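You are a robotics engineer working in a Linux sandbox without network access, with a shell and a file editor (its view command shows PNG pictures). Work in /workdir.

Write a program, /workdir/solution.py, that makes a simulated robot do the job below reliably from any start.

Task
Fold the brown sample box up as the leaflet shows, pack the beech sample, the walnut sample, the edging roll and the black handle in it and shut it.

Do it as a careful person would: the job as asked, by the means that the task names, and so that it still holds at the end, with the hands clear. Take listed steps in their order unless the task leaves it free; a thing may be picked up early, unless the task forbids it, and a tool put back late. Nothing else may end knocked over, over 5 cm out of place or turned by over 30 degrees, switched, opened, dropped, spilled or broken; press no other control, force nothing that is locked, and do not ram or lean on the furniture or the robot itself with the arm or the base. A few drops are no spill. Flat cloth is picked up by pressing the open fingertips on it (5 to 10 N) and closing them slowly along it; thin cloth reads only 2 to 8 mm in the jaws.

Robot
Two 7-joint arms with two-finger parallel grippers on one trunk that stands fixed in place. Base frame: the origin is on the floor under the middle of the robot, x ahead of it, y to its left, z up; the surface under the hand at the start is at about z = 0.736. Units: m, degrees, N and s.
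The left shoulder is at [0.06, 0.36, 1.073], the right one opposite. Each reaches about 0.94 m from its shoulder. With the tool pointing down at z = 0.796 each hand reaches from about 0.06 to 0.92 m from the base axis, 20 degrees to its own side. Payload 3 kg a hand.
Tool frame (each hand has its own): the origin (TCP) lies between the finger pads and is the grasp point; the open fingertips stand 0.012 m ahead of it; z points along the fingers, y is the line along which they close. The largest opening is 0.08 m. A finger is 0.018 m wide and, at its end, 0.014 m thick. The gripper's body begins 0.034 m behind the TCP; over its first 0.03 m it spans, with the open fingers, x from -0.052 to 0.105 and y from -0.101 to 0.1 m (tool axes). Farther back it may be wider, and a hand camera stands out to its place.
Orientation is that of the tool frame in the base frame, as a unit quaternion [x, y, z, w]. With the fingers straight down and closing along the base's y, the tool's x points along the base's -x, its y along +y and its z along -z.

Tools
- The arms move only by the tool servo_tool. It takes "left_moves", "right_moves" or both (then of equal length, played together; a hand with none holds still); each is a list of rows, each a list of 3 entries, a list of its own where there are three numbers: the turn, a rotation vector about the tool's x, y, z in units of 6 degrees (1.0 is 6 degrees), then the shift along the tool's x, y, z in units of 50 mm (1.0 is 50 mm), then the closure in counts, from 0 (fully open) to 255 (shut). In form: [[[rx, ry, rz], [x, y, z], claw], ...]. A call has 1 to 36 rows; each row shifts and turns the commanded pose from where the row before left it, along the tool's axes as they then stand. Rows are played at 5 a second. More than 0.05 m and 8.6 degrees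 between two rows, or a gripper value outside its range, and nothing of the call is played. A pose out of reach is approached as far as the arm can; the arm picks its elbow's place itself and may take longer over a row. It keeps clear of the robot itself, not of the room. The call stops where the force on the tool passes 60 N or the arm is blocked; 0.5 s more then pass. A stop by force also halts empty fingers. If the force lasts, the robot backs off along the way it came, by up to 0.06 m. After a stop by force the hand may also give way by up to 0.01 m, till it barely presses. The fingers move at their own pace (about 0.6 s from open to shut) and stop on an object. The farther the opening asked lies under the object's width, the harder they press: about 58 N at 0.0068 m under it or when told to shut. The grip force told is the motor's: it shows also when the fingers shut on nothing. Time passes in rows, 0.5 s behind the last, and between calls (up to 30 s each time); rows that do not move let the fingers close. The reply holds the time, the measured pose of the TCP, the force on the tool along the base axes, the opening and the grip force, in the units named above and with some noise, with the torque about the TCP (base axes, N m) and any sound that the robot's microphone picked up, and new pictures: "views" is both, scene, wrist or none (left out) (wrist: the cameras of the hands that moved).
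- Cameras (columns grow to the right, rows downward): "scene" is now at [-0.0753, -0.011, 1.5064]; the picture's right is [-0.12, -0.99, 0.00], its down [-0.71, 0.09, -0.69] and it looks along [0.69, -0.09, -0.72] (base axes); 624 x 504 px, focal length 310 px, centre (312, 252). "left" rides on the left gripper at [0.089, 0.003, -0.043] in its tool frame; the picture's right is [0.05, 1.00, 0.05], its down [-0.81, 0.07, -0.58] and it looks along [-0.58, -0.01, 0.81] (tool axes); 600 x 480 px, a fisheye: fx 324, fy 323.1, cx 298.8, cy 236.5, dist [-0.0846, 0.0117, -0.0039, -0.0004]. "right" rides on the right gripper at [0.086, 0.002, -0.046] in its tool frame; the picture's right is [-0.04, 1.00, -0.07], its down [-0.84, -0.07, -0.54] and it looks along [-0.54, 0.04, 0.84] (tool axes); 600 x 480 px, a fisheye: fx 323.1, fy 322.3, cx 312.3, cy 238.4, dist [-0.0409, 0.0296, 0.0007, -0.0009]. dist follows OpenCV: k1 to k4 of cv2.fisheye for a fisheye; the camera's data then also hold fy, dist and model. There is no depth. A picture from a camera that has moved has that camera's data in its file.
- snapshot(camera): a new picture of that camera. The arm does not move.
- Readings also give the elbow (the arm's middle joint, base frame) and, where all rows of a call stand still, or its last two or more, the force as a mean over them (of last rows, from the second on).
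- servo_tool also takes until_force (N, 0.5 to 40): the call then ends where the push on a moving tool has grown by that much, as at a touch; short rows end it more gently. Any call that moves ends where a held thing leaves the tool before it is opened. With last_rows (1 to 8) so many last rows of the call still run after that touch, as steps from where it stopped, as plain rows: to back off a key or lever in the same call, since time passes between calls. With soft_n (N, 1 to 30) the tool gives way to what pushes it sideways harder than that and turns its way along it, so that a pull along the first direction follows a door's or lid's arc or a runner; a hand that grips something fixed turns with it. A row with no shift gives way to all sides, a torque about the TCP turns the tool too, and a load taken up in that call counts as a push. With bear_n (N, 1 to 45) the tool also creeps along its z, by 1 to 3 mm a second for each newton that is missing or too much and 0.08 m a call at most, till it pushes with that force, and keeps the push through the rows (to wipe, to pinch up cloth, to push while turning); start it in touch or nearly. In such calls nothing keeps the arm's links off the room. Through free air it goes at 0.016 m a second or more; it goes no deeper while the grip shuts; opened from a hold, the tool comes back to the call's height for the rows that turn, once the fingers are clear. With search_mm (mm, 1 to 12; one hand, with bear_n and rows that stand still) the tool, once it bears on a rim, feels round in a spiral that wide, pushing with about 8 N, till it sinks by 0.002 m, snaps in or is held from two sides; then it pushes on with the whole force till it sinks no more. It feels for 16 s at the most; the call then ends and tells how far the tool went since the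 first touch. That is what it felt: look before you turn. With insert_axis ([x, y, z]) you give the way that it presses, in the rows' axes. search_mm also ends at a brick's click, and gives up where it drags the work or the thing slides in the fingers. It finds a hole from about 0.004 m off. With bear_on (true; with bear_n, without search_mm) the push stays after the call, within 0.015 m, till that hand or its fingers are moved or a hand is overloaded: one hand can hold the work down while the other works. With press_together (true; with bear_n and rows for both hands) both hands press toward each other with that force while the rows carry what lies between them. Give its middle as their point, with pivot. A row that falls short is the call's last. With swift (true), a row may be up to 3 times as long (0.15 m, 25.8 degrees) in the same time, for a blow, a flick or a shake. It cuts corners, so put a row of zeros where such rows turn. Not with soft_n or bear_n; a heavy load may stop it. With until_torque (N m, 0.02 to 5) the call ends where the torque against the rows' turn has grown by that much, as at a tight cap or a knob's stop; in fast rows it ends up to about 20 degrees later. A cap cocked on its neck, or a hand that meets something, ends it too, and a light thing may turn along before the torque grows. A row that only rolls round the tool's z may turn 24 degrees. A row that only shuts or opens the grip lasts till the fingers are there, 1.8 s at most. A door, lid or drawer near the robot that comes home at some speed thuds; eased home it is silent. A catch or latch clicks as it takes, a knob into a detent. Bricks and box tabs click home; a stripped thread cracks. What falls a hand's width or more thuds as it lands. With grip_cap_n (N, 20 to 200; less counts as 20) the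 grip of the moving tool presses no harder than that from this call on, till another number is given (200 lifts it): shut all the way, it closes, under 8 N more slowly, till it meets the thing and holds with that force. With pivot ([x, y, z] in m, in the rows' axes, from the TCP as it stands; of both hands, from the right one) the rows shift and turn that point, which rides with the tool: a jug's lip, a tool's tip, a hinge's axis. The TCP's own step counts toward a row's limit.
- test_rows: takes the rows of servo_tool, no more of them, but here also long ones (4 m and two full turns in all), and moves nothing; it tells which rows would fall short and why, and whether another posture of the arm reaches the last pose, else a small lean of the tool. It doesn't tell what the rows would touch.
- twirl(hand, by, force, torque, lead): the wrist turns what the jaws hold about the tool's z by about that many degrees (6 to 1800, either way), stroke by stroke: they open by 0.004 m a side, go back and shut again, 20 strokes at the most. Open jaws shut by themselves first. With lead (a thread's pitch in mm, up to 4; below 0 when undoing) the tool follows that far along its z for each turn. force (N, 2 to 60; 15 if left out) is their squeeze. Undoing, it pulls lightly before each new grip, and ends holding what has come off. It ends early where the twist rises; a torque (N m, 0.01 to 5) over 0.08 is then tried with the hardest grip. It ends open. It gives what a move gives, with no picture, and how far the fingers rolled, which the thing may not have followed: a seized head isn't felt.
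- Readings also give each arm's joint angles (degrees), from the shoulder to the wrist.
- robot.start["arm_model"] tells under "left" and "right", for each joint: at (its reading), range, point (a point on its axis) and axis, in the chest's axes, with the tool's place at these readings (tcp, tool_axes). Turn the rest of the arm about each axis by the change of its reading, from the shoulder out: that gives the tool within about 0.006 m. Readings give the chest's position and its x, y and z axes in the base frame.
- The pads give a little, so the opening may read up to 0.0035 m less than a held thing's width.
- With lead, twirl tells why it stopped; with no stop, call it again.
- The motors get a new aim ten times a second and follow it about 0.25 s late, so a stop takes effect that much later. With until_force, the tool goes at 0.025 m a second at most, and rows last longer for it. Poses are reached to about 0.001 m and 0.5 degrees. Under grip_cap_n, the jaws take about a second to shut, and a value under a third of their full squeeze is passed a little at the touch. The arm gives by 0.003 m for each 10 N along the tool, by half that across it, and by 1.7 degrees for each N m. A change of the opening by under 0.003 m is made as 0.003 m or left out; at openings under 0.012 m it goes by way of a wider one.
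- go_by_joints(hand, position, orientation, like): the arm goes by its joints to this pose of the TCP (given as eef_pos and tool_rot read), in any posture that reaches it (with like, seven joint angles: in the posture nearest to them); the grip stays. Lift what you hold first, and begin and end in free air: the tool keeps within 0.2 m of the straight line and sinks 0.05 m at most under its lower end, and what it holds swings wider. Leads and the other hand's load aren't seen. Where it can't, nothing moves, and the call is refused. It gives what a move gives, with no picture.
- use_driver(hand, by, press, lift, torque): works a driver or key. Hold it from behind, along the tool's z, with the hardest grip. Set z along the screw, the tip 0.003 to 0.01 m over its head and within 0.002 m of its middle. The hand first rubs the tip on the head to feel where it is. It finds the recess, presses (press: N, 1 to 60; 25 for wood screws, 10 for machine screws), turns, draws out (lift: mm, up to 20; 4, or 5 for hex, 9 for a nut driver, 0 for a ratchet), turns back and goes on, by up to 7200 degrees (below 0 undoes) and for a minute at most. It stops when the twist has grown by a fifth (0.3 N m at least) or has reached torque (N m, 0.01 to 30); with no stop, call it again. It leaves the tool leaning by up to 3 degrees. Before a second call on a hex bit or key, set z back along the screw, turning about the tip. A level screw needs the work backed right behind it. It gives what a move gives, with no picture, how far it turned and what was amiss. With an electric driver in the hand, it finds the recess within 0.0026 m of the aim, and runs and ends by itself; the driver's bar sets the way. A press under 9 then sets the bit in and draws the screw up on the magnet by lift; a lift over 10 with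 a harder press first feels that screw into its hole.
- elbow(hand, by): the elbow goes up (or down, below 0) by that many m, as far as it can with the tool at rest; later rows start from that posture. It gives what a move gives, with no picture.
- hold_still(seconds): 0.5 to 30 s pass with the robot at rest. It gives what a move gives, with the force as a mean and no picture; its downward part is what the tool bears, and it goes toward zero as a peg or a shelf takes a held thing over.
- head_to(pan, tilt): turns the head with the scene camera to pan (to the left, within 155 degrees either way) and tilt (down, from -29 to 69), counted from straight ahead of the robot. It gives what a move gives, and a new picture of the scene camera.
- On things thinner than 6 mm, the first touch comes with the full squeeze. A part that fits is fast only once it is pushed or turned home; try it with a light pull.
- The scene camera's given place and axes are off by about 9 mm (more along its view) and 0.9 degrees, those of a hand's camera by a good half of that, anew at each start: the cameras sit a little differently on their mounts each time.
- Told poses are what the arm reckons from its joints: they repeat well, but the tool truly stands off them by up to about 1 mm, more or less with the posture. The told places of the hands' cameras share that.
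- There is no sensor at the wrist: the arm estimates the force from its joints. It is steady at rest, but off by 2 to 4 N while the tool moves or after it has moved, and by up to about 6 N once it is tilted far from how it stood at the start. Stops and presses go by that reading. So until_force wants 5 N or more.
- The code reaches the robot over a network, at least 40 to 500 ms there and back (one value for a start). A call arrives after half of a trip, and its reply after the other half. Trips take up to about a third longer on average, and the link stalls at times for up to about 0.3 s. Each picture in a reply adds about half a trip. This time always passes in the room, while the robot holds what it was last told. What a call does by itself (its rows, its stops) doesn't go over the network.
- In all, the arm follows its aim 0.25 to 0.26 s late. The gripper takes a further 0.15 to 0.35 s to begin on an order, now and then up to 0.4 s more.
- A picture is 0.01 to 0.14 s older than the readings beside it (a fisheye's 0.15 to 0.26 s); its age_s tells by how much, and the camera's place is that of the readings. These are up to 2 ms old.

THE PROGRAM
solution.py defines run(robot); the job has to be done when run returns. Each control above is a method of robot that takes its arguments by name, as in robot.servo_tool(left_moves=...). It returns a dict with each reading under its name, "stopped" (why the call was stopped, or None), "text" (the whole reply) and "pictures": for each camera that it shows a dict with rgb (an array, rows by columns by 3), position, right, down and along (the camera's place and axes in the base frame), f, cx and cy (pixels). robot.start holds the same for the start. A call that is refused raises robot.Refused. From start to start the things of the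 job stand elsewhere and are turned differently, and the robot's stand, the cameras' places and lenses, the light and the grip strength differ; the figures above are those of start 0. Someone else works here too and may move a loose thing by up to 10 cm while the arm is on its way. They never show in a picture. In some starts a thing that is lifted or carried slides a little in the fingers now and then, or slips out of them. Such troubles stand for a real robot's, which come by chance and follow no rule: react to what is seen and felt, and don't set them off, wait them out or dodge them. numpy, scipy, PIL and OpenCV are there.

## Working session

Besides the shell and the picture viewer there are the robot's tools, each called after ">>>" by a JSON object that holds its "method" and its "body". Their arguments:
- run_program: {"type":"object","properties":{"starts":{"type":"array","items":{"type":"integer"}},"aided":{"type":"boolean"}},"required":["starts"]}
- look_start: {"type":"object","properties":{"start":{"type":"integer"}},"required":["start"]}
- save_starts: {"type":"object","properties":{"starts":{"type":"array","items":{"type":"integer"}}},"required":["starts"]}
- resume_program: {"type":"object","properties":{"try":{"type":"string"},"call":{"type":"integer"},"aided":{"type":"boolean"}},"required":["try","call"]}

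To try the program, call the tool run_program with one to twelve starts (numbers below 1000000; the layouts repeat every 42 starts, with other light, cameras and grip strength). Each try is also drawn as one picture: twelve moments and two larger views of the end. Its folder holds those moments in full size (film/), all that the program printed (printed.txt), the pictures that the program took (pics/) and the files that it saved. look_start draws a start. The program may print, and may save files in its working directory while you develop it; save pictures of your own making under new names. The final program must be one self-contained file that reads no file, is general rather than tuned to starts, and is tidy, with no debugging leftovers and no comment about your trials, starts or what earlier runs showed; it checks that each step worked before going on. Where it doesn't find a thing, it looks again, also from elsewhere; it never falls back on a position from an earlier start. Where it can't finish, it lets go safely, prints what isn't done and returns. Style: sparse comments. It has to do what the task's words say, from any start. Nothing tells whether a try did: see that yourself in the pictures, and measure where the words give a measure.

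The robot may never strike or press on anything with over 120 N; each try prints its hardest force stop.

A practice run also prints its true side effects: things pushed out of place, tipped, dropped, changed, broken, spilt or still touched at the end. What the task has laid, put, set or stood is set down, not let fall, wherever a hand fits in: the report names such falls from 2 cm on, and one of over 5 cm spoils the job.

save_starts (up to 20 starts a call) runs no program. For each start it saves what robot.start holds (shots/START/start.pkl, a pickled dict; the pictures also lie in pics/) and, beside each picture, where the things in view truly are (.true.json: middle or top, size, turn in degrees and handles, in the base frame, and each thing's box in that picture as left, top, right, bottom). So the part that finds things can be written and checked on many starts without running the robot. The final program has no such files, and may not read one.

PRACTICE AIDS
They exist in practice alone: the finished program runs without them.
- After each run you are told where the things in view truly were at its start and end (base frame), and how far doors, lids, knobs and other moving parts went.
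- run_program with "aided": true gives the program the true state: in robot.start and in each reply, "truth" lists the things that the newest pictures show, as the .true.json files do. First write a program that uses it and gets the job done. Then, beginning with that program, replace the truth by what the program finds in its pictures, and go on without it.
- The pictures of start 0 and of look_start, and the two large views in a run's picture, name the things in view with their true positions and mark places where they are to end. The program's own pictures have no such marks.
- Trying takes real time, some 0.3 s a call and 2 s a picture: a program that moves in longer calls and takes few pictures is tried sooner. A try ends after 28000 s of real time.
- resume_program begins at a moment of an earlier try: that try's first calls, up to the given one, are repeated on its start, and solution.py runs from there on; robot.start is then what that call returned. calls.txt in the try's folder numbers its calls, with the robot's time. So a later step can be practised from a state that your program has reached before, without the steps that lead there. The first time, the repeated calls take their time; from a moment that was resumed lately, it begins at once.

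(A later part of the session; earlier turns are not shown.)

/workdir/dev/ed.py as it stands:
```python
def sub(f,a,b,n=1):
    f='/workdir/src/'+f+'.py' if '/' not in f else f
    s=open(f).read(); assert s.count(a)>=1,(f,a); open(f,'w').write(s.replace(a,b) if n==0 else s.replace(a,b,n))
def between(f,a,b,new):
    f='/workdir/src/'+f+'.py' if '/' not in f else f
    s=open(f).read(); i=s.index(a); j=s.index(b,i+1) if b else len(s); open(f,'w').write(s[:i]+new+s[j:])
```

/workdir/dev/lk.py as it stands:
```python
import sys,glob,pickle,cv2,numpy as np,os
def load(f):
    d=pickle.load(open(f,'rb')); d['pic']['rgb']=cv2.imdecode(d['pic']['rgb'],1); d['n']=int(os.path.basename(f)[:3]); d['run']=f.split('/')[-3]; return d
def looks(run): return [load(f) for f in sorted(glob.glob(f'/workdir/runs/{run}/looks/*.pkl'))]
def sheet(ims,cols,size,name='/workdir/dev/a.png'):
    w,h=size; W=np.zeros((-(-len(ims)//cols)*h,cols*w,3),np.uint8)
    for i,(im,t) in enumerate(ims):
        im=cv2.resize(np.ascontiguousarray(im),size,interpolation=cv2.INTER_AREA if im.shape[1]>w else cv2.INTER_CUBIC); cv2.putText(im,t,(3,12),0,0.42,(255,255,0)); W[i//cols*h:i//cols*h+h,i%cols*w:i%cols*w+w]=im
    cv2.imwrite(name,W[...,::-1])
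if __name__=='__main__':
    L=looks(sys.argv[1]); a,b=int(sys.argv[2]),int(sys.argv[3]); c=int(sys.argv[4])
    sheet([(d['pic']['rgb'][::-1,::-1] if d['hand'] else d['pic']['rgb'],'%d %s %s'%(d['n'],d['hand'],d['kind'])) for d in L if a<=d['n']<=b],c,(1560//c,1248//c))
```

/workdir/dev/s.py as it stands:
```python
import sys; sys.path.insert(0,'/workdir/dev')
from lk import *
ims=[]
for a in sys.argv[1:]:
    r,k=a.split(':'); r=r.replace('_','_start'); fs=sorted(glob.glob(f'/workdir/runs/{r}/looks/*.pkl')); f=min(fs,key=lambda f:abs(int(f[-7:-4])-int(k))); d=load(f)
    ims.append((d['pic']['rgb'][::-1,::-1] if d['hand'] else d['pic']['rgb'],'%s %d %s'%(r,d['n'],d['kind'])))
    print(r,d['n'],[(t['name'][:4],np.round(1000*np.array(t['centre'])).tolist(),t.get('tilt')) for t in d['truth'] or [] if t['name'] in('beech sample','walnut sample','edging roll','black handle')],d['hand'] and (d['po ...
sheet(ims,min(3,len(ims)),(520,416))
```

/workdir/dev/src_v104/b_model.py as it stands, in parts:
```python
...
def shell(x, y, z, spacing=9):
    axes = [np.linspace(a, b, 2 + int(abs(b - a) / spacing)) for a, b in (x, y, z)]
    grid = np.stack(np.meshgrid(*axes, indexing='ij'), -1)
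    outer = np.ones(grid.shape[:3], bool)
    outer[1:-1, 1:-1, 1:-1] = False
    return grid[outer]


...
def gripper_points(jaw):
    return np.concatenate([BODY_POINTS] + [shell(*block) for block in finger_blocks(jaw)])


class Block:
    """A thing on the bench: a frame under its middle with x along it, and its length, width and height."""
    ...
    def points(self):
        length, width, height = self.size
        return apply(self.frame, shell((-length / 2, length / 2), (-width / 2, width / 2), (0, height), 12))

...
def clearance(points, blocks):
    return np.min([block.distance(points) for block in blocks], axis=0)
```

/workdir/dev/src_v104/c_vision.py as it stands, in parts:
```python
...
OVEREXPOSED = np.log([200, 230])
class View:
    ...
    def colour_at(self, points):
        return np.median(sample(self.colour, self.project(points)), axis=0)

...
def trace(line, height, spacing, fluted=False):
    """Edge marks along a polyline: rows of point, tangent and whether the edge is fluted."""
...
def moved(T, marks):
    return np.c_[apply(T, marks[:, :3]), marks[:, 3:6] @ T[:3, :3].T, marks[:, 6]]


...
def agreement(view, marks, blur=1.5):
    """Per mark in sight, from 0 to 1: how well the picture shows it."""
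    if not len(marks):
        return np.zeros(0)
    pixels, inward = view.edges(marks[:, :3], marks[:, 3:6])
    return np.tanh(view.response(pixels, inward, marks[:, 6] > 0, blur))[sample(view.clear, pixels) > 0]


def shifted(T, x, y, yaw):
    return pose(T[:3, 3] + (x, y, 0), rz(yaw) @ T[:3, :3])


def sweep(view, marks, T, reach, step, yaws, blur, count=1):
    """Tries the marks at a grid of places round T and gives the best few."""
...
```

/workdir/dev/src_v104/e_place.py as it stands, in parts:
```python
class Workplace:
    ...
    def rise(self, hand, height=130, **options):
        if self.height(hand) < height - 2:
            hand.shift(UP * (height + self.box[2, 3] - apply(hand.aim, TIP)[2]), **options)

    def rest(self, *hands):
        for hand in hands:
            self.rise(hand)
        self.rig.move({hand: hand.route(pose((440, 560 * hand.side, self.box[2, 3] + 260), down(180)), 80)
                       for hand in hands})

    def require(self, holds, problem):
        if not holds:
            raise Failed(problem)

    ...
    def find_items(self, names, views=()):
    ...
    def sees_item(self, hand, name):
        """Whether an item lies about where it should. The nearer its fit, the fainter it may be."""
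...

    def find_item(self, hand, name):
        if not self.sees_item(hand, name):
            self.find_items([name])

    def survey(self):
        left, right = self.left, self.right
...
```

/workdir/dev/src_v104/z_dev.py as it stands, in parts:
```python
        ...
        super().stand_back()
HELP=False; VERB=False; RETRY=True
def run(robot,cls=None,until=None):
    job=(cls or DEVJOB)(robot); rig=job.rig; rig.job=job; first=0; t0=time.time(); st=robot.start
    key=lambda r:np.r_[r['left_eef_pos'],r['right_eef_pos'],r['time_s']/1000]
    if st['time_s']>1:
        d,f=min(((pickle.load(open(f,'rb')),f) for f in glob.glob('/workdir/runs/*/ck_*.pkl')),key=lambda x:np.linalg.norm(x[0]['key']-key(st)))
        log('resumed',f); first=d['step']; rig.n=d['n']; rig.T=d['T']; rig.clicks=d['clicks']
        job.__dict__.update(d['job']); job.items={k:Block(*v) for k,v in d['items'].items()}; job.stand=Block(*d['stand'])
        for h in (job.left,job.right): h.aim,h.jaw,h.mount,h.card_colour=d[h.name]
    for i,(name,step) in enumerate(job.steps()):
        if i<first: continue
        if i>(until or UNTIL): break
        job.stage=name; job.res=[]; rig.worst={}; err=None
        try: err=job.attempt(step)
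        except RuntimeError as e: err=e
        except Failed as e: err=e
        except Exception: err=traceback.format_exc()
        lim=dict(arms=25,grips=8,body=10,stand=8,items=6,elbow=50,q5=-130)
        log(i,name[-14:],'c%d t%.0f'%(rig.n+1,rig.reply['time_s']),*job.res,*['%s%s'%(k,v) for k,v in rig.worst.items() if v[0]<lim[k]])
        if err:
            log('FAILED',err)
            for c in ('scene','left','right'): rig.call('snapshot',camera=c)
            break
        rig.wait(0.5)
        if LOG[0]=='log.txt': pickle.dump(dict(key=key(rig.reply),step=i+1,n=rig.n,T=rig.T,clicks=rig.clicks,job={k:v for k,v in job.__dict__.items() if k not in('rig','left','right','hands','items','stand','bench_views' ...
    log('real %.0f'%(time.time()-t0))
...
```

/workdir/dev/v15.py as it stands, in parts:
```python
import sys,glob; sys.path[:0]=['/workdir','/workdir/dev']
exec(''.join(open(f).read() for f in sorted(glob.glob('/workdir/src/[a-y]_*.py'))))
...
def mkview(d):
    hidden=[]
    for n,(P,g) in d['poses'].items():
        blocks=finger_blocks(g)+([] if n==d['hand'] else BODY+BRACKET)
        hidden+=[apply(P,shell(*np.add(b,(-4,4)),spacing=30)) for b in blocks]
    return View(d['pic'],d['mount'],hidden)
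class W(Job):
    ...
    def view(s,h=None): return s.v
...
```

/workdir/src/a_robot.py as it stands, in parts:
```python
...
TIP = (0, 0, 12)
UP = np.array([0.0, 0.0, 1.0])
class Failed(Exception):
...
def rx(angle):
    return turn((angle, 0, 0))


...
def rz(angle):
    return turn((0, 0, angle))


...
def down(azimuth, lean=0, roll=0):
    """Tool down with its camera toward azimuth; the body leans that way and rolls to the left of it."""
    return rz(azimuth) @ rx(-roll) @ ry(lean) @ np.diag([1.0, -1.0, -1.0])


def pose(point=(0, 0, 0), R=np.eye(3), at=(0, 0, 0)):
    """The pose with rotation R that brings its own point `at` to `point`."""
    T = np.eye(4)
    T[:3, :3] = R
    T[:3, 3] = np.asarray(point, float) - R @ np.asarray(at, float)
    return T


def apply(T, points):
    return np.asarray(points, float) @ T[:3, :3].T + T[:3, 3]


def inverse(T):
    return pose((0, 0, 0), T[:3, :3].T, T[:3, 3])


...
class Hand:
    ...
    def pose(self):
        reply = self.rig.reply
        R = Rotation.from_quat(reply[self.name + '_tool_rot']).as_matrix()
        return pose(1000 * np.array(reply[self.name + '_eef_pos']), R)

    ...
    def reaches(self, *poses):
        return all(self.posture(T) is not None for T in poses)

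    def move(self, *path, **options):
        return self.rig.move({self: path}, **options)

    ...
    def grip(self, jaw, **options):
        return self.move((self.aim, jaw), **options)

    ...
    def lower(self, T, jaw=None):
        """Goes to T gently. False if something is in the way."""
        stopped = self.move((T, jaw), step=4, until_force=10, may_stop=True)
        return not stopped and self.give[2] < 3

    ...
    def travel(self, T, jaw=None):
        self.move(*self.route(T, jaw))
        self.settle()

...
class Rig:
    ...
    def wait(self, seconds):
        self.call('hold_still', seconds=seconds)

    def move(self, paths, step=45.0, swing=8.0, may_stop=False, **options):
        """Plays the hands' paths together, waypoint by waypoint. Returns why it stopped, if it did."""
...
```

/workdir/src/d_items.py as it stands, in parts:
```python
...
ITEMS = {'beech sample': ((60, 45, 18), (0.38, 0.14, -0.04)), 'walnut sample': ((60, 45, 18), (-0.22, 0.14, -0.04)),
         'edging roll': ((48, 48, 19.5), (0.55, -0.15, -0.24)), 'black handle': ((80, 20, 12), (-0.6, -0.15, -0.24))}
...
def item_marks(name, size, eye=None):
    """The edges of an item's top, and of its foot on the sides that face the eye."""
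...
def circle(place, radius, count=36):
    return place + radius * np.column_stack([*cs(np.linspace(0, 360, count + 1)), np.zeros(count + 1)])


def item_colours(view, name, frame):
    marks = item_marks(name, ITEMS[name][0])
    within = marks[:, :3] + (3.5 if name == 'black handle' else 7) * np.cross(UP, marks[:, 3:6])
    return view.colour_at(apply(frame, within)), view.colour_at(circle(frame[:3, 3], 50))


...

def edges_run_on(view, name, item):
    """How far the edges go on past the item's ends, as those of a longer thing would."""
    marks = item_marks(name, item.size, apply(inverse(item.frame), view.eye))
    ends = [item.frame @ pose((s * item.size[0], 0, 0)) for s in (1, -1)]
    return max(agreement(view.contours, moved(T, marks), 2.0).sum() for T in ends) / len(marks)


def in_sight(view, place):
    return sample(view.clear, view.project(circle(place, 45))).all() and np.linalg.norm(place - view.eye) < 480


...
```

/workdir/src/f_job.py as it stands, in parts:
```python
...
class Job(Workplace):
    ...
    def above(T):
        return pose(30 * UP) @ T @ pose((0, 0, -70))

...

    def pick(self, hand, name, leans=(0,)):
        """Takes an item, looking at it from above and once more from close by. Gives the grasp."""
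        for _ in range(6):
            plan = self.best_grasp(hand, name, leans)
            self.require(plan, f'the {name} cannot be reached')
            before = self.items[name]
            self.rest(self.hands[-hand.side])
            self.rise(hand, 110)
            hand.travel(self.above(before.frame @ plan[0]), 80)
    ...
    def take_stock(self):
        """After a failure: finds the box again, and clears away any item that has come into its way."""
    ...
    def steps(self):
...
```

```bash
cd /workdir && grep -n "item_colours" -r src dev/*.py | grep -v solution_ | head; cat > /tmp/e.py <<'EOF'
import sys; sys.path.insert(0,'/workdir/dev')
from ed import *
between('d_items','def item_colours','def edges_run_on','''def colour_doubt(view, name, frame, face, card):
    """How much the colour at the points `face` speaks against its being that item."""
    own, ground = view.colour_at(apply(frame, face)), view.colour_at(circle(frame[:3, 3], 50))
    ground_is_card = np.linalg.norm((ground - card)[1:]) < 0.04
    tint = np.interp(own[0], OVEREXPOSED, (0.09, 0.2))
    own[0] += card[0] - ground[0] - (0.1 if ground_is_card else 0.3)
    unlike = np.linalg.norm((own - card - ITEMS[name][1]) / (0.5 if name == 'black handle' else 0.2, tint, tint))
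    return 0.2 * max(0, unlike - 1.3)


def fit_lying(view, name, frame, card, reach, swing):
    usual = np.array(ITEMS[name][0])
    yaws = [0] if name == 'edging roll' else np.arange(-swing, swing + 1, 7.5)
    contours, results = view.contours, []
    for start in [frame, frame @ pose((0, -6, 0), rz(180))][:2 if name == 'black handle' else 1]:
        marks = item_marks(name, usual, apply(inverse(start), view.eye))
        for guess, scale in product(sweep(contours, marks, start, reach, 2.5, yaws, 3.0, 2), (0.94, 0.98, 1.02, 1.06)):
            size = usual * (scale, scale, 1)
            marks = item_marks(name, size, apply(inverse(guess), view.eye))
            T = sweep(contours, marks, guess, 3, 1, (-5, -2.5, 0, 2.5, 5), 2.0)[0]
            seen = agreement(contours, moved(T, marks), 2.0)
            results.append((Block(T, size), seen.sum() / max(len(seen), 0.75 * len(marks))))
    item, score = max(results, key=lambda result: result[1])
    marks = item_marks(name, usual)
    face = marks[:, :3] + (3.5 if name == 'black handle' else 7) * np.cross(UP, marks[:, 3:6])
    return item, score - colour_doubt(view, name, item.frame, face, card)


def fit_on_rim(view, name, frame, card):
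    diameter, _, width = ITEMS[name][0]
    rim, results = trace(circle(np.zeros(3), diameter / 2, 24)[:, :2], 0, 5), []
    rims = np.concatenate([moved(pose((0, s * width / 2, diameter / 2), rx(90)), rim) for s in (1, -1)])
    for yaw in range(0, 180, 9):
        start = shifted(frame, 0, 0, yaw)
        facing = (rims[:, :3] - UP * diameter / 2) * (apply(inverse(start), view.eye) - rims[:, :3])
        marks = rims[(facing[:, 1] > 0) | (facing[:, 0] + facing[:, 2] > 0)]
        T = sweep(view.contours, marks, start, 18, 2, [0], 2.0)[0]
        score = agreement(view.contours, moved(T, marks), 2.0).sum() / len(marks)
        results.append((Block(T, (diameter, width, diameter)), score))
    item, score = max(results, key=lambda result: result[1])
    crown = shell((-8, 8), (-5, 5), (diameter - 2, diameter))
    return item, score - colour_doubt(view, name, item.frame, crown, card)


def fit_item(view, name, frame, card, reach=6, swing=7.5):
    """The item's best fit within `reach` and `swing` of a frame, and a score for its edges and its colour."""
    item, score = fit_lying(view, name, frame, card, reach, swing)
    if name == 'edging roll' and score < 0.55:
        standing, standing_score = fit_on_rim(view, name, frame, card)
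        if standing_score > max(0.5, score + 0.1):
            return standing, standing_score
    return item, score


''')
sub('e_place','''    def find_item(self, hand, name):
        if not self.sees_item(hand, name):
            self.find_items([name])

''','')
sub('f_job','''    def pick(self, hand, name''','''    def lay_flat(self, hand, name):
        """Tips the roll from its rim onto its face, the way that has the most room."""
        obstacles, options = self.obstacles(name), []
        for yaw, azimuth in product((0, 180), hand.mid_azimuth + np.array([0, -45, 45, -90, 90])):
            frame = self.items[name].frame @ pose(R=rz(yaw))
            lying = Block(frame @ pose((0, 36, 0)), ITEMS[name][0])
            path = [pose(apply(frame, (0, y, z)), down(azimuth), TIP)
                    for y, z in ((-38, 110), (-38, 38), (-24, 38), (6, 47), (30, 110))]
            room = min(clearance(apply(T, gripper_points(0)), obstacles) for T in path)
            if room > 1 and hand.reaches(*path):
                options.append((min(room, 15) + min(clearance(lying.points(), obstacles), 30), path, lying))
        self.require(options, f'there is no room to lay the {name} flat')
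        _, path, self.items[name] = max(options, key=lambda option: option[0])
        self.rest(self.hands[-hand.side])
        self.rise(hand, 110)
        hand.travel(path[0], 0)
        hand.move(*[(T, 0) for T in path], step=8)
        hand.grip(80)

    def find_item(self, hand, name):
        for _ in range(4):
            if not self.sees_item(hand, name):
                self.find_items([name])
            if self.items[name].size[2] < 30:
                return
            self.lay_flat(hand, name)
        raise Failed(f'the {name} stays on its rim')

    def pick(self, hand, name''')
EOF
python3 /tmp/e.py; cat > dev/v22.py <<'EOF'
import sys; sys.path.insert(0,'/workdir/dev')
from v15 import *
def go(f):
    d=load(f)
    if not d['hand'] or d['card'] is None or 'edging roll' not in d['T']: return
    out=[]
    v=mkview(d)
    for n in ('edging roll','beech sample','black handle','walnut sample'):
        t=d['T'][n]; fr=pose((*(1000*np.array(t['centre'][:2])),d['box'][2,3]))
        if not in_sight(v,fr[:3,3]): continue
        a,sa=fit_item(v,'edging roll',fr@pose((5,-3,0)),d['card'],15,30)
        out.append((f[14:26]+f[-8:-4],n,t['tilt'],round(sa,2),a.size[2],(a.place-fr[:3,3])[:2].round()))
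    return out
for f in sorted(glob.glob('/workdir/runs/104_start342/looks/6[2-9]?.pkl')):
    r=go(f)
    if r and r[0][1]=='edging roll': print(*r[0])
from multiprocessing import Pool
fs=[f for f in sorted(glob.glob('/workdir/runs/10[14]_*/looks/*.pkl')) if '342' not in f][::3]
R=[x for r in Pool(4).map(go,fs) if r for x in r]
print(len(R))
for r in R:
    if r[4]>30: print(*r)
EOF
time python3 dev/v22.py
```

```text
src/d_items.py:31:def item_colours(view, name, frame):
src/d_items.py:51:    own, ground = item_colours(view, name, item.frame)
dev/v11.py:5:    m=moved(b.frame,item_marks(n,b.size,apply(inverse(b.frame),v.eye))); own,g=item_colours(v,n,b.frame)
dev/v12.py:5:    m=moved(b.frame,item_marks(n,b.size,apply(inverse(b.frame),v.eye))); own,g=item_colours(v,n,b.frame)
dev/v13.py:10:            b,s=f0(v,n,t.frame,card); own,g=item_colours(v,n,b.frame); R[n].append([own[0],*(own-card),*(g-card),s,int(r[9:])])
dev/v6.py:15:        print(a,d['T'][n]['size'],d['T'][n].get('tilt'),np.round(np.array(item_colours(v,n,b.frame))-d['card'],2).tolist())
104_start342/621 edging roll 90 0.72 48.0 [-1. -1.]
104_start342/626 edging roll 90 0.8 48.0 [-1.  1.]
104_start342/629 edging roll 90 0.75 48.0 [-1.  1.]
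104_start342/635 edging roll 90 0.81 48.0 [-1.  1.]
104_start342/641 edging roll 90 0.7 48.0 [-1.  1.]
104_start342/651 edging roll 90 0.64 48.0 [-1. -1.]
104_start342/659 edging roll 90 0.57 48.0 [-1. -1.]
104_start342/664 edging roll 90 0.8 48.0 [-1. -1.]
104_start342/667 edging roll 90 0.75 48.0 [-1.  1.]
104_start342/673 edging roll 90 0.82 48.0 [-1.  1.]
104_start342/680 edging roll 90 0.7 48.0 [-1.  1.]
104_start342/689 edging roll 90 0.66 48.0 [-1. -1.]
104_start342/696 edging roll 90 0.7 48.0 [-1. -1.]
510
real	0m32.720s
user	0m57.787s
sys	0m0.452s
```

```bash
cd /workdir && dev/build "RETRY=True" && sed -n 560,564p runs/104_start342/calls.txt
```

```text
560 1119.8 s hold_still
561 1120.0 s snapshot
562 1121.6 s hold_still
563 1122.6 s servo_tool
564 1125.0 s servo_tool
```

>>> {"method": "resume_program", "body": {"try": "104_start342", "call": 562, "aided": true}}

```text
start 342: the program ran to its end; ended at 1342 s after 135 calls; force stops 0; side effects: none; picture: runs/105_start342/film.png
truly, at the start (base frame, m): brown sample box middle [0.676, 0.177, 0.738], turned 33.0 degrees; beech sample middle [0.817, -0.293, 0.745], turned 107.0 degrees; brown sample box inside top [0.675, 0.178, 0.74], turned 33.0 degrees; walnut sample middle [0.562, -0.114, 0.745], turned 150.0 degrees; edging roll middle [0.767, -0.17, 0.747], turned 13.0 degrees; black handle middle [0.481, -0.233, 0.743], turned -88.0 degrees; brown sample box left back ear middle [0.525, 0.205, 0.738], turned to 0.0 degrees (shut 90.0, open 0.0); brown sample box left lid wing middle [0.477, 0.298, 0.738], turned to 0.0 degrees (shut 90.0, open 0.0); brown sample box back wall middle [0.618, 0.266, 0.738], turned to -0.0 degrees (shut 90.0, open 0.0); brown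 sample box left side middle [0.583, 0.116, 0.738], turned to 0.0 degrees (shut 90.0, open 0.0); brown sample box lid middle [0.563, 0.351, 0.738], turned to 0.0 degrees (shut 90.0, open 0.0); brown sample box lid flap middle [0.51, 0.431, 0.738], turned to 0.0 degrees (shut 90.0, open 0.0); brown sample box right back ear middle [0.711, 0.326, 0.738], turned to 0.0 degrees (shut 90.0, open 0.0); brown sample box right lid wing middle [0.646, 0.408, 0.738], turned to 0.0 degrees (shut 90.0, open 0.0); brown sample box left front ear middle [0.642, 0.026, 0.738], turned to -0.0 degrees (shut 90.0, open 0.0); brown sample box right side middle [0.769, 0.238, 0.738], turned to 0.0 degrees (shut 90.0, open 0.0)
truly, at the end (base frame, m): brown sample box middle [0.545, 0.065, 0.738], turned 10.0 degrees; beech sample middle [0.529, 0.102, 0.748], turned -167.0 degrees; brown sample box inside top [0.545, 0.066, 0.74], turned 10.0 degrees; walnut sample middle [0.55, 0.034, 0.748], turned -168.0 degrees; edging roll middle [0.587, 0.095, 0.75], turned -27.0 degrees; black handle middle [0.493, 0.035, 0.746], turned 93.0 degrees; aerial coupler middle [0.476, -0.541, 0.756], turned -96.0 degrees; large grommet cover middle [0.545, -0.561, 0.755], turned -96.0 degrees; large grommet middle [0.629, -0.57, 0.752], turned -96.0 degrees
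truly, parts that move: brown sample box left back ear turns from 90 (shut) to 0 (open) degrees: 0 at the start, -56.7 to 154.1 on the way, 89.5 at the end; brown sample box left lid wing turns from 90 (shut) to 0 (open) degrees: 0 at the start, 0 to 155.1 on the way, 91.6 at the end; brown sample box back wall turns from 90 (shut) to 0 (open) degrees: -0 at the start, -1.4 to 90.5 on the way, 87.4 at the end; brown sample box left side turns from 90 (shut) to 0 (open) degrees: 0 at the start, 0 to 154.1 on the way, 91 at the end; brown sample box lid turns from 90 (shut) to 0 (open) degrees: 0 at the start, -2.4 to 92.4 on the way, 92.4 at the end; brown sample box lid flap turns from 90 (shut) to 0 (open) degrees: 0 at the start, 0 to 104.3 on the way, 87.2 at the end; brown sample box right back ear turns from 90 (shut) to 0 (open) degrees: 0 at the start, -53.5 to 151.7 on the way, 89.5 at the end; brown sample box right lid wing turns from 90 (shut) to 0 (open) degrees: 0 at the start, 0 to 154.3 on the way, 91.1 at the end
```

```bash
cd /workdir && cat runs/105_start342/log.txt; grep -n "lay_flat" runs/105_start342/trace.txt; dev/build "RETRY=True; UNTIL=8"
```

```text
resumed /workdir/runs/104_start342/ck_14.pkl
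  ! 570 edging roll not seen
  ! 570 see edging roll err [-76.3 -28.1] 0
  ! 576 edging roll not seen
  ! 576 see edging roll err [-76.3 -28.1] 0
  ! 601 STOP row 5 (right hand): the held thing left the tool; the comma
  FAILED 601 a move was stopped: stopped in row 5 (right hand): the held thing left the tool; the commanded pose is now the measured one
15 he edging roll c641 t1234
16 e black handle c665 t1270
17 utting the box c697 t1340 shut True 180
real 186
```

>>> {"method": "resume_program", "body": {"try": "104_start323", "call": 255, "aided": true}}

```text
start 323: the program ran to its end; ended at 547 s after 59 calls; force stops 0; side effects: none; picture: runs/106_start323/film.png
truly, at the start (base frame, m): brown sample box middle [0.629, 0.287, 0.75], turned 37.0 degrees; beech sample middle [0.748, -0.072, 0.757], turned 94.0 degrees; brown sample box inside top [0.628, 0.288, 0.751], turned 37.0 degrees; walnut sample middle [0.62, -0.081, 0.757], turned 103.0 degrees; edging roll middle [0.802, -0.145, 0.757], turned 158.0 degrees; black handle middle [0.653, -0.195, 0.755], turned -63.0 degrees; brown sample box front wall middle [0.693, 0.201, 0.75], turned to -0.0 degrees (shut 90.0, open 0.0); brown sample box left side middle [0.54, 0.22, 0.75], turned to 0.0 degrees (shut 90.0, open 0.0); brown sample box wall top middle [0.709, 0.179, 0.75], turned to -0.0 degrees (shut 90.0, open 0.0); brown sample box right side middle [0.719, 0.353, 0.75], turned to 0.0 degrees (shut 90.0, open 0.0); brown sample box back wall middle [0.566, 0.372, 0.75], turned to -0.0 degrees (shut 90.0, open 0.0); brown sample box left front ear middle [0.604, 0.134, 0.75], turned to -0.0 degrees (shut 90.0, open 0.0); brown sample box inner wall middle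 [0.726, 0.157, 0.75], turned to 0.0 degrees (shut 90.0, open 0.0); brown sample box right front ear middle [0.782, 0.267, 0.75], turned to -0.0 degrees (shut 90.0, open 0.0); brown sample box left back ear middle [0.477, 0.305, 0.75], turned to 0.0 degrees (shut 90.0, open 0.0); brown sample box right back ear middle [0.655, 0.438, 0.75], turned to 0.0 degrees (shut 90.0, open 0.0)
truly, at the end (base frame, m): brown sample box middle [0.501, 0.14, 0.75], turned 128.0 degrees; beech sample middle [0.722, -0.11, 0.757], turned 90.0 degrees; brown sample box inside top [0.5, 0.139, 0.751], turned 128.0 degrees; walnut sample middle [0.582, -0.125, 0.757], turned 90.0 degrees; edging roll middle [0.802, -0.145, 0.757], turned 158.0 degrees; black handle middle [0.653, -0.195, 0.755], turned -63.0 degrees; brown sample box left back ear middle [0.475, 0.045, 0.774], turned to 89.4 degrees (shut 90.0, open 0.0); brown sample box left side middle [0.554, 0.071, 0.775], turned to 90.0 degrees (shut 90.0, open 0.0); brown sample box back wall middle [0.417, 0.074, 0.75], turned to -0.0 degrees (shut 90.0, open 0.0); brown sample box wall top middle [0.563, 0.188, 0.799], turned to 90.2 degrees (shut 90.0, open 0.0); brown sample box right back ear middle [0.403, 0.138, 0.774], turned to 90.5 degrees (shut 90.0, open 0.0); brown sample box inner wall middle [0.56, 0.185, 0.775], turned to 89.0 degrees (shut 90.0, open 0.0); brown sample box front wall middle [0.566, 0.19, 0.775], turned to 89.4 degrees (shut 90.0, open 0.0); brown sample box left lid wing middle [0.397, -0.069, 0.75], turned to 0.2 degrees (shut 90.0, open 0.0); brown sample box right side middle [0.448, 0.208, 0.775], turned to 89.9 degrees (shut 90.0, open 0.0); brown sample box lid middle [0.337, 0.013,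 0.75], turned to 0.0 degrees (shut 90.0, open 0.0)
truly, parts that move: brown sample box front wall turns from 90 (shut) to 0 (open) degrees: -0 at the start, -1.3 to 90.9 on the way, 89.4 at the end; brown sample box left side turns from 90 (shut) to 0 (open) degrees: 0 at the start, 0 to 154.6 on the way, 90 at the end; brown sample box wall top turns from 90 (shut) to 0 (open) degrees: -0 at the start, -1.5 to 97.7 on the way, 90.2 at the end; brown sample box right side turns from 90 (shut) to 0 (open) degrees: 0 at the start, 0 to 152.3 on the way, 89.9 at the end; brown sample box back wall turns from 90 (shut) to 0 (open) degrees: -0 at the start, -0.8 to -0 on the way, -0 at the end; brown sample box left front ear turns from 90 (shut) to 0 (open) degrees: -0 at the start, -58.3 to 148.4 on the way, 89.6 at the end; brown sample box inner wall turns from 90 (shut) to 0 (open) degrees: 0 at the start, -1.4 to 111.1 on the way, 89 at the end; brown sample box right front ear turns from 90 (shut) to 0 (open) degrees: -0 at the start, -50.5 to 148.9 on the way, 89.6 at the end
```

```bash
cd /workdir && cat runs/106_start323/log.txt; sed -n 600,622p runs/104_start342/calls.txt; python3 - <<'EOF'
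import sys; sys.path.insert(0,'/workdir/dev')
from ed import *
sub('z_dev',"glob.glob('/workdir/runs/*/ck_*.pkl')","glob.glob(CK or '/workdir/runs/*/ck_*.pkl')")
sub('z_dev',"HELP=False;","CK=None; HELP=False;")
sub('z_dev',"    for i,(name,step) in enumerate(job.steps()):","        if CK:\n            for h in (job.left,job.right): h.aim,h.jaw=h.pose,h.gap\n            job.take_stock()\n    for i,(name,step) in enumerate(job.steps()):")
EOF
dev/build "RETRY=True; UNTIL=15; CK='/workdir/runs/104_start342/ck_14.pkl'"
```

```text
resumed /workdir/runs/104_start323/ck_7.pkl
8 the front wall c314 t546 lock 24 top=90.2 ff32.7
real 144
600 1170.5 s servo_tool
601 1172.1 s servo_tool
602 1172.3 s snapshot
603 1172.7 s snapshot
604 1173.1 s snapshot
605 1174.8 s servo_tool
606 1176.0 s servo_tool
607 1177.8 s go_by_joints
608 1179.4 s servo_tool
609 1180.4 s servo_tool
610 1184.7 s servo_tool
611 1186.4 s go_by_joints
612 1190.4 s servo_tool
613 1191.7 s hold_still
614 1191.9 s snapshot
615 1193.3 s hold_still
616 1193.6 s snapshot
617 1197.8 s servo_tool
618 1198.9 s servo_tool
619 1203.3 s servo_tool
620 1204.5 s hold_still
621 1204.8 s snapshot
622 1206.0 s servo_tool
```

>>> {"method": "resume_program", "body": {"try": "104_start342", "call": 612, "aided": true}}

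```text
start 342: the program ran to its end; ended at 1260 s after 49 calls; force stops 0; side effects: none; picture: runs/107_start342/film.png
truly, at the start (base frame, m): brown sample box middle [0.676, 0.177, 0.738], turned 33.0 degrees; beech sample middle [0.817, -0.293, 0.745], turned 107.0 degrees; brown sample box inside top [0.675, 0.178, 0.74], turned 33.0 degrees; walnut sample middle [0.562, -0.114, 0.745], turned 150.0 degrees; edging roll middle [0.767, -0.17, 0.747], turned 13.0 degrees; black handle middle [0.481, -0.233, 0.743], turned -88.0 degrees; brown sample box left back ear middle [0.525, 0.205, 0.738], turned to 0.0 degrees (shut 90.0, open 0.0); brown sample box left lid wing middle [0.477, 0.298, 0.738], turned to 0.0 degrees (shut 90.0, open 0.0); brown sample box back wall middle [0.618, 0.266, 0.738], turned to -0.0 degrees (shut 90.0, open 0.0); brown sample box left side middle [0.583, 0.116, 0.738], turned to 0.0 degrees (shut 90.0, open 0.0); brown sample box lid middle [0.563, 0.351, 0.738], turned to 0.0 degrees (shut 90.0, open 0.0); brown sample box lid flap middle [0.51, 0.431, 0.738], turned to 0.0 degrees (shut 90.0, open 0.0); brown sample box right back ear middle [0.711, 0.326, 0.738], turned to 0.0 degrees (shut 90.0, open 0.0); brown sample box right lid wing middle [0.646, 0.408, 0.738], turned to 0.0 degrees (shut 90.0, open 0.0); brown sample box left front ear middle [0.642, 0.026, 0.738], turned to -0.0 degrees (shut 90.0, open 0.0); brown sample box right side middle [0.769, 0.238, 0.738], turned to 0.0 degrees (shut 90.0, open 0.0)
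truly, at the end (base frame, m): brown sample box middle [0.549, 0.069, 0.738], turned 10.0 degrees; beech sample middle [0.533, 0.105, 0.748], turned -167.0 degrees; brown sample box inside top [0.549, 0.071, 0.74], turned 10.0 degrees; walnut sample middle [0.553, 0.038, 0.748], turned -168.0 degrees; edging roll middle [0.591, 0.099, 0.75], turned -37.0 degrees; black handle middle [0.481, -0.233, 0.743], turned -88.0 degrees; brown sample box wall top middle [0.563, -0.008, 0.788], turned to 90.1 degrees (shut 90.0, open 0.0); brown sample box inner wall middle [0.563, -0.004, 0.763], turned to 89.1 degrees (shut 90.0, open 0.0); brown sample box left side middle [0.465, 0.054, 0.763], turned to 91.3 degrees (shut 90.0, open 0.0); brown sample box right side middle [0.634, 0.084, 0.763], turned to 91.5 degrees (shut 90.0, open 0.0); brown sample box left back ear middle [0.478, 0.136, 0.762], turned to 90.6 degrees (shut 90.0, open 0.0); brown sample box front wall middle [0.564, -0.011, 0.763], turned to 89.4 degrees (shut 90.0, open 0.0); brown sample box right back ear middle [0.593, 0.157, 0.762], turned to 89.0 degrees (shut 90.0, open 0.0); brown sample box back wall middle [0.531, 0.17, 0.752], turned to 32.5 degrees (shut 90.0, open 0.0); brown sample box lid middle [0.516, 0.254, 0.805], turned to -0.6 degrees (shut 90.0, open 0.0); brown sample box left lid wing middle [0.437, 0.233, 0.823], turned to 91.9 degrees (shut 90.0, open 0.0)
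truly, parts that move: brown sample box left back ear turns from 90 (shut) to 0 (open) degrees: 0 at the start, 0 to 90.6 on the way, 90.6 at the end; brown sample box left lid wing turns from 90 (shut) to 0 (open) degrees: 0 at the start, 0 to 91.9 on the way, 91.9 at the end; brown sample box back wall turns from 90 (shut) to 0 (open) degrees: -0 at the start, -0 to 32.5 on the way, 32.5 at the end; brown sample box left side turns from 90 (shut) to 0 (open) degrees: 0 at the start, 0 to 91.3 on the way, 91.3 at the end; brown sample box lid turns from 90 (shut) to 0 (open) degrees: 0 at the start, -0.6 to 0 on the way, -0.6 at the end; brown sample box lid flap turns from 90 (shut) to 0 (open) degrees: 0 at the start, 0 to 60.2 on the way, 60.2 at the end; brown sample box right back ear turns from 90 (shut) to 0 (open) degrees: 0 at the start, 0 to 89 on the way, 89 at the end; brown sample box right lid wing turns from 90 (shut) to 0 (open) degrees: 0 at the start, 0 to 91.4 on the way, 91.4 at the end
```

```bash
cd /workdir && cat runs/107_start342/log.txt; cut -c1-150 runs/107_start342/trace.txt | head -40; ls runs/107_start342/looks; python3 dev/s.py $(ls runs/107_start342/looks | sed 's/.pkl//; s/^/107_342:/' | head -4)
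```

```text
resumed /workdir/runs/104_start342/ck_14.pkl
  ! 573 edging roll not seen
  ! 573 see edging roll err [-10.7 -81. ] 0
15 he edging roll c611 t1258
real 52
563 travel servo t1188 side+=92 side-=91 ear++=89 ear-+=91 front=89 top=90 inner=89 back=32 wing+=91 wing-=92 box 1 0 1 y-0 t0 l:e 0.1 0.3 -0.2 l:F -0
564 view hold_ t1189
565 view snaps t1189
566 view hold_ t1191
567 view snaps t1191
568 rest servo t1196 lid=-1 flap=60 r:e 1.3 -0.2 -3.9
569 rest servo t1197
570 travel servo t1200 r:e 1.4 1.4 -0.5
571 settle go_by t1201 r:e 0.1 0.0 -0.2
572 view hold_ t1202
573 view snaps t1202
574 rest servo t1204
575 rise servo t1205
576 travel servo t1207
577 view hold_ t1208
578 view snaps t1208
579 travel servo t1211
580 view hold_ t1212
581 view snaps t1212
582 travel servo t1214
583 view hold_ t1216
584 view snaps t1216
585 travel servo t1218
586 view hold_ t1220
587 view snaps t1220
588 rest servo t1222
589 travel servo t1225
590 view hold_ t1226 r:e -0.2 -1.6 0.5
591 view snaps t1226
592 pick servo t1229
593 view hold_ t1230
594 view snaps t1230
595 pick servo t1232
596 lower servo t1234 r:e -0.4 -0.4 0.8
597 pick servo t1237 r:g45.5
598 put servo t1239
599 put servo t1242
600 put servo t1243
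601 lower servo t1245
602 release servo t1247
565.pkl
567.pkl
573.pkl
578.pkl
581.pkl
584.pkl
587.pkl
591.pkl
594.pkl
608.pkl
610.pkl
107_start342 565 [('beec', [533.0, 105.0, 748.0], 0), ('waln', [553.0, 38.0, 748.0], 0), ('edgi', [685.0, -165.0, 747.0], 0), ('blac', [481.0, -233.0, 743.0], 90)] (array([548.,  69., 979.]), 80)
107_start342 567 [('beec', [533.0, 105.0, 748.0], 0), ('waln', [553.0, 38.0, 748.0], 0), ('edgi', [685.0, -165.0, 747.0], 0), ('blac', [481.0, -233.0, 743.0], 90)] (array([548.,  69., 979.]), 80)
107_start342 573 [('beec', [533.0, 105.0, 748.0], 0), ('waln', [553.0, 38.0, 748.0], 0), ('edgi', [685.0, -165.0, 747.0], 0), ('blac', [481.0, -233.0, 743.0], 90)] (array([ 766., -170.,  856.]), 80)
107_start342 578 [('beec', [533.0, 105.0, 748.0], 0), ('waln', [553.0, 38.0, 748.0], 0), ('edgi', [685.0, -165.0, 747.0], 0), ('blac', [481.0, -233.0, 743.0], 90)] (array([700., -40., 949.]), 80)
```

View /workdir/dev/a.png

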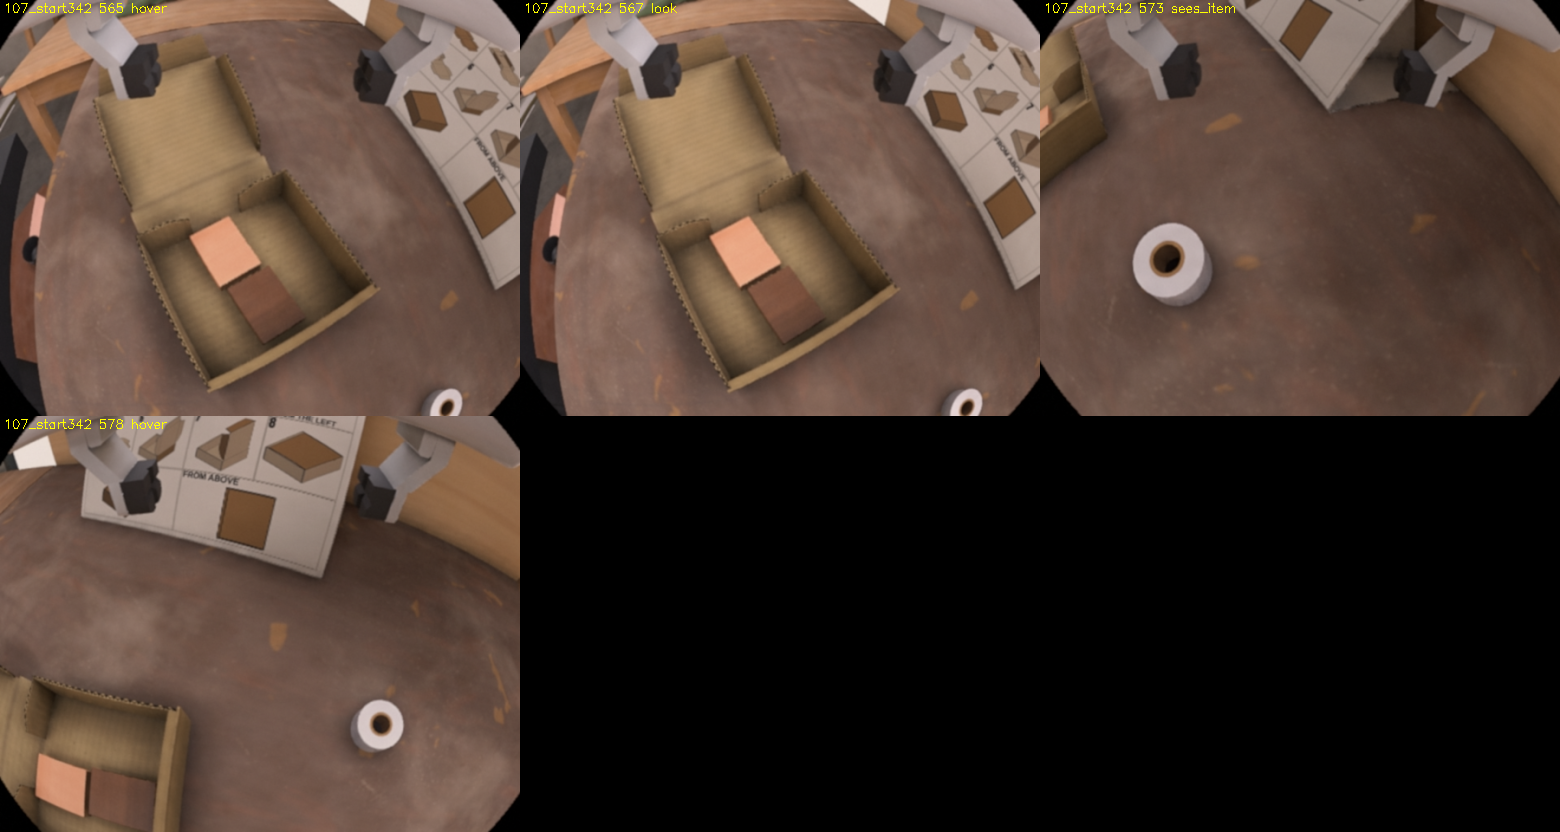

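```bash
cd /workdir && grep -h "^14" runs/104_start34[01]/log.txt runs/104_start33[89]/log.txt; python3 - <<'EOF'
import pickle,glob
for f in sorted(glob.glob('/workdir/runs/104_*/ck_14.pkl')):
    d=pickle.load(open(f,'rb')); print(f[14:26],d['n'],{k[:4]:v[0][:2,3].round().tolist() for k,v in d['items'].items()})
EOF
cat dev/build
```

```text
14  walnut sample c635 t1193
14  walnut sample c541 t1031
14  walnut sample c644 t1268
14  walnut sample c589 t1137
104_start324 543 {'edgi': [818.0, -152.0], 'waln': [554.0, 38.0], 'beec': [531.0, 105.0], 'blac': [740.0, -254.0]}
104_start325 609 {'edgi': [588.0, -191.0], 'beec': [531.0, 105.0], 'blac': [776.0, -115.0], 'waln': [549.0, 38.0]}
104_start326 584 {'edgi': [742.0, -96.0], 'beec': [529.0, 103.0], 'waln': [553.0, 36.0], 'blac': [662.0, -178.0]}
104_start327 588 {'edgi': [518.0, -124.0], 'waln': [551.0, 35.0], 'beec': [529.0, 102.0], 'blac': [772.0, -93.0]}
104_start338 644 {'edgi': [781.0, -142.0], 'beec': [530.0, 105.0], 'waln': [551.0, 38.0], 'blac': [580.0, -115.0]}
104_start339 589 {'edgi': [668.0, -150.0], 'beec': [531.0, 106.0], 'waln': [548.0, 39.0], 'blac': [819.0, -259.0]}
104_start340 635 {'edgi': [758.0, -168.0], 'beec': [529.0, 106.0], 'waln': [551.0, 37.0], 'blac': [762.0, -89.0]}
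104_start341 541 {'edgi': [630.0, -322.0], 'beec': [532.0, 103.0], 'waln': [552.0, 37.0], 'blac': [742.0, -371.0]}
104_start342 562 {'edgi': [766.0, -170.0], 'beec': [532.0, 105.0], 'waln': [552.0, 38.0], 'blac': [480.0, -234.0]}
#!/bin/bash
# build [extra python line]
cd /workdir; cat src/[a-y]_*.py src/z_dev.py > solution.py; echo "$1" >> solution.py; python3 -c "import ast;ast.parse(open('solution.py').read())"
```

```bash
cd /workdir && cat > /tmp/x.py <<'EOF'
class J2(DevJob):
    done=False
    def pack(s,name):
        h=s.right
        if not s.done:
            s.done=True; p=s.items[name].place
            h.travel(pose(p+(0,0,110),down(270),TIP),80); s.find_item(h,name); p=s.items[name].place
            h.travel(pose(p+(0,0,110),down(270),TIP),80)
            G=pose(p+(0,0,10),down(270,18),(0,0,6)); h.move((s.above(G),80)); h.lower(G); h.grip(0,grip_cap_n=30,may_stop=True); s.rise(h,80)
            P=pose((660,-190,p[2]+27),down(340,-57),(0,0,6)); h.travel(pose(80*UP)@P); h.move((pose(10*UP)@P,None),step=10); h.lower(P); h.grip(80,may_stop=True); s.rig.wait(2); s.rise(h,130); s.rest(h)
        super().pack(name)
DEVJOB=J2; UNTIL=15
EOF
dev/build "$(cat /tmp/x.py)"
```

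```text
(no output)
```

>>> {"method": "resume_program", "body": {"try": "104_start339", "call": 589, "aided": true}}

```text
start 339: the program ran to its end; ended at 1240 s after 60 calls; force stops 0; side effects: none; picture: runs/108_start339/film.png
truly, at the start (base frame, m): brown sample box middle [0.546, 0.1, 0.745], turned -14.0 degrees; beech sample middle [0.645, -0.275, 0.754], turned 6.0 degrees; brown sample box inside top [0.546, 0.102, 0.747], turned -14.0 degrees; walnut sample middle [0.691, -0.333, 0.754], turned -50.0 degrees; edging roll middle [0.67, -0.15, 0.753], turned -92.0 degrees; black handle middle [0.822, -0.26, 0.75], turned -165.0 degrees; brown sample box back wall middle [0.571, 0.203, 0.745], turned to -0.0 degrees (shut 90.0, open 0.0); brown sample box left back ear middle [0.464, 0.229, 0.745], turned to 0.0 degrees (shut 90.0, open 0.0); brown sample box left side middle [0.438, 0.126, 0.745], turned to 0.0 degrees (shut 90.0, open 0.0); brown sample box right back ear middle [0.679, 0.176, 0.745], turned to 0.0 degrees (shut 90.0, open 0.0); brown sample box right side middle [0.654, 0.073, 0.745], turned to 0.0 degrees (shut 90.0, open 0.0); brown sample box lid middle [0.596, 0.301, 0.745], turned to 0.0 degrees (shut 90.0, open 0.0); aerial coupler middle [0.546, -0.586, 0.763], turned -87.0 degrees; brown sample box inner wall middle [0.507, -0.057, 0.745], turned to 0.0 degrees (shut 90.0, open 0.0); brown sample box front wall middle [0.521, -0.003, 0.745], turned to -0.0 degrees (shut 90.0, open 0.0); brown sample box left lid wing middle [0.498, 0.328, 0.745], turned to 0.0 degrees (shut 90.0, open 0.0)
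truly, at the end (base frame, m): brown sample box middle [0.548, 0.069, 0.745], turned 10.0 degrees; beech sample middle [0.532, 0.106, 0.757], turned 12.0 degrees; brown sample box inside top [0.548, 0.071, 0.747], turned 10.0 degrees; walnut sample middle [0.553, 0.038, 0.757], turned 11.0 degrees; edging roll middle [0.59, 0.099, 0.756], turned 142.0 degrees; black handle middle [0.822, -0.26, 0.75], turned -165.0 degrees; brown sample box wall top middle [0.562, -0.008, 0.795], turned to 90.3 degrees (shut 90.0, open 0.0); brown sample box inner wall middle [0.561, -0.005, 0.77], turned to 88.9 degrees (shut 90.0, open 0.0); brown sample box left side middle [0.463, 0.055, 0.77], turned to 90.8 degrees (shut 90.0, open 0.0); brown sample box right side middle [0.633, 0.083, 0.77], turned to 91.5 degrees (shut 90.0, open 0.0); brown sample box left back ear middle [0.478, 0.136, 0.77], turned to 89.9 degrees (shut 90.0, open 0.0); brown sample box right back ear middle [0.593, 0.156, 0.769], turned to 90.4 degrees (shut 90.0, open 0.0); brown sample box front wall middle [0.562, -0.012, 0.77], turned to 89.4 degrees (shut 90.0, open 0.0); brown sample box left front ear middle [0.505, -0.018, 0.77], turned to 89.6 degrees (shut 90.0, open 0.0); brown sample box back wall middle [0.531, 0.17, 0.759], turned to 32.2 degrees (shut 90.0, open 0.0); brown sample box right front ear middle [0.617, 0.001, 0.769], turned to 89.6 degrees (shut 90.0, open 0.0)
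truly, parts that move: brown sample box back wall turns from 90 (shut) to 0 (open) degrees: -0 at the start, -1.3 to 44.1 on the way, 32.2 at the end; brown sample box left back ear turns from 90 (shut) to 0 (open) degrees: 0 at the start, -53.2 to 153.5 on the way, 89.9 at the end; brown sample box left side turns from 90 (shut) to 0 (open) degrees: 0 at the start, 0 to 153.1 on the way, 90.8 at the end; brown sample box right back ear turns from 90 (shut) to 0 (open) degrees: 0 at the start, -55.4 to 154.5 on the way, 90.4 at the end; brown sample box right side turns from 90 (shut) to 0 (open) degrees: 0 at the start, 0 to 153.7 on the way, 91.5 at the end; brown sample box lid turns from 90 (shut) to 0 (open) degrees: 0 at the start, -2.2 to 9.7 on the way, -0.3 at the end; brown sample box inner wall turns from 90 (shut) to 0 (open) degrees: 0 at the start, 0 to 109.5 on the way, 88.9 at the end; brown sample box front wall turns from 90 (shut) to 0 (open) degrees: -0 at the start, -0 to 90.8 on the way, 89.4 at the end
```

```bash
cd /workdir && cat runs/108_start339/log.txt; grep lay_flat runs/108_start339/trace.txt | cut -c1-150; python3 dev/s.py $(ls runs/108_start339/looks | sed 's/.pkl//; s/^/108_339:/' | tail -n +2 | head -9) | cut -c1-170
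```

```text
resumed /workdir/runs/104_start339/ck_14.pkl
  ! 609 edging roll not seen
  ! 609 see edging roll err [ 1.3 46.2] 0
15 he edging roll c649 t1238
real 71
626 lay_flat servo t1206
627 lay_flat servo t1208
108_start339 609 [('beec', [532.0, 106.0, 757.0], 0), ('waln', [553.0, 38.0, 757.0], 0), ('edgi', [653.0, -194.0, 767.0], 90), ('blac', [822.0, -260.0, 750.0], 90)] (arra
108_start339 614 [('beec', [532.0, 106.0, 757.0], 0), ('waln', [553.0, 38.0, 757.0], 0), ('edgi', [653.0, -194.0, 767.0], 90), ('blac', [822.0, -260.0, 750.0], 90)] (arra
108_start339 617 [('beec', [532.0, 106.0, 757.0], 0), ('waln', [553.0, 38.0, 757.0], 0), ('edgi', [653.0, -194.0, 767.0], 90), ('blac', [822.0, -260.0, 750.0], 90)] (arra
108_start339 620 [('beec', [532.0, 106.0, 757.0], 0), ('waln', [553.0, 38.0, 757.0], 0), ('edgi', [653.0, -194.0, 767.0], 90), ('blac', [822.0, -260.0, 750.0], 90)] (arra
108_start339 623 [('beec', [532.0, 106.0, 757.0], 0), ('waln', [553.0, 38.0, 757.0], 0), ('edgi', [653.0, -194.0, 767.0], 90), ('blac', [822.0, -260.0, 750.0], 90)] (arra
108_start339 629 [('beec', [532.0, 106.0, 757.0], 0), ('waln', [553.0, 38.0, 757.0], 0), ('edgi', [632.0, -186.0, 753.0], 180), ('blac', [822.0, -260.0, 750.0], 90)] (arr
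108_start339 632 [('beec', [532.0, 106.0, 757.0], 0), ('waln', [553.0, 38.0, 757.0], 0), ('edgi', [632.0, -186.0, 753.0], 180), ('blac', [822.0, -260.0, 750.0], 90)] (arr
108_start339 646 [('beec', [532.0, 106.0, 757.0], 0), ('waln', [553.0, 38.0, 757.0], 0), ('edgi', [590.0, 99.0, 756.0], 180), ('blac', [822.0, -260.0, 750.0], 90)] (array
108_start339 648 [('beec', [532.0, 106.0, 757.0], 0), ('waln', [553.0, 38.0, 757.0], 0), ('edgi', [590.0, 99.0, 756.0], 180), ('blac', [822.0, -260.0, 750.0], 90)] (array
```

```bash
cd /workdir && dev/final && cp solution.py dev/solution_109.py && rm -rf dev/src_v109 && cp -r src dev/src_v109 && python3 - <<'EOF'
import ast,re
s=open('/workdir/solution.py').read(); t=ast.parse(s)
names=[n.name for n in ast.walk(t) if isinstance(n,(ast.FunctionDef,ast.ClassDef))]+[a.asname or a.name for n in ast.walk(t) if isinstance(n,(ast.Import,ast.ImportFrom)) for a in n.names]+[x.id for n in t.body if isinstance(n,ast.Assign) for g in n.targets for x in ast.walk(g) if isinstance(x,ast.Name)]
print('unused',[n for n in names if len(re.findall(r'\b'+n+r'\b',s))<2])
print([w for w in ('open(','pickle','truth','import os') if w in s])
EOF
ls runs | sed 's/.*start//' | sort -n | uniq | awk '$1>=1000' | tr '\n' ' '; df -h /workdir | tail -1
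```

```text
1755 solution.py
unused ['run']
[]
1000 1001 1002 1003 1004 1005 1006 1007 1008 1009 /dev/vda        252G   11G   72G  13% /
```

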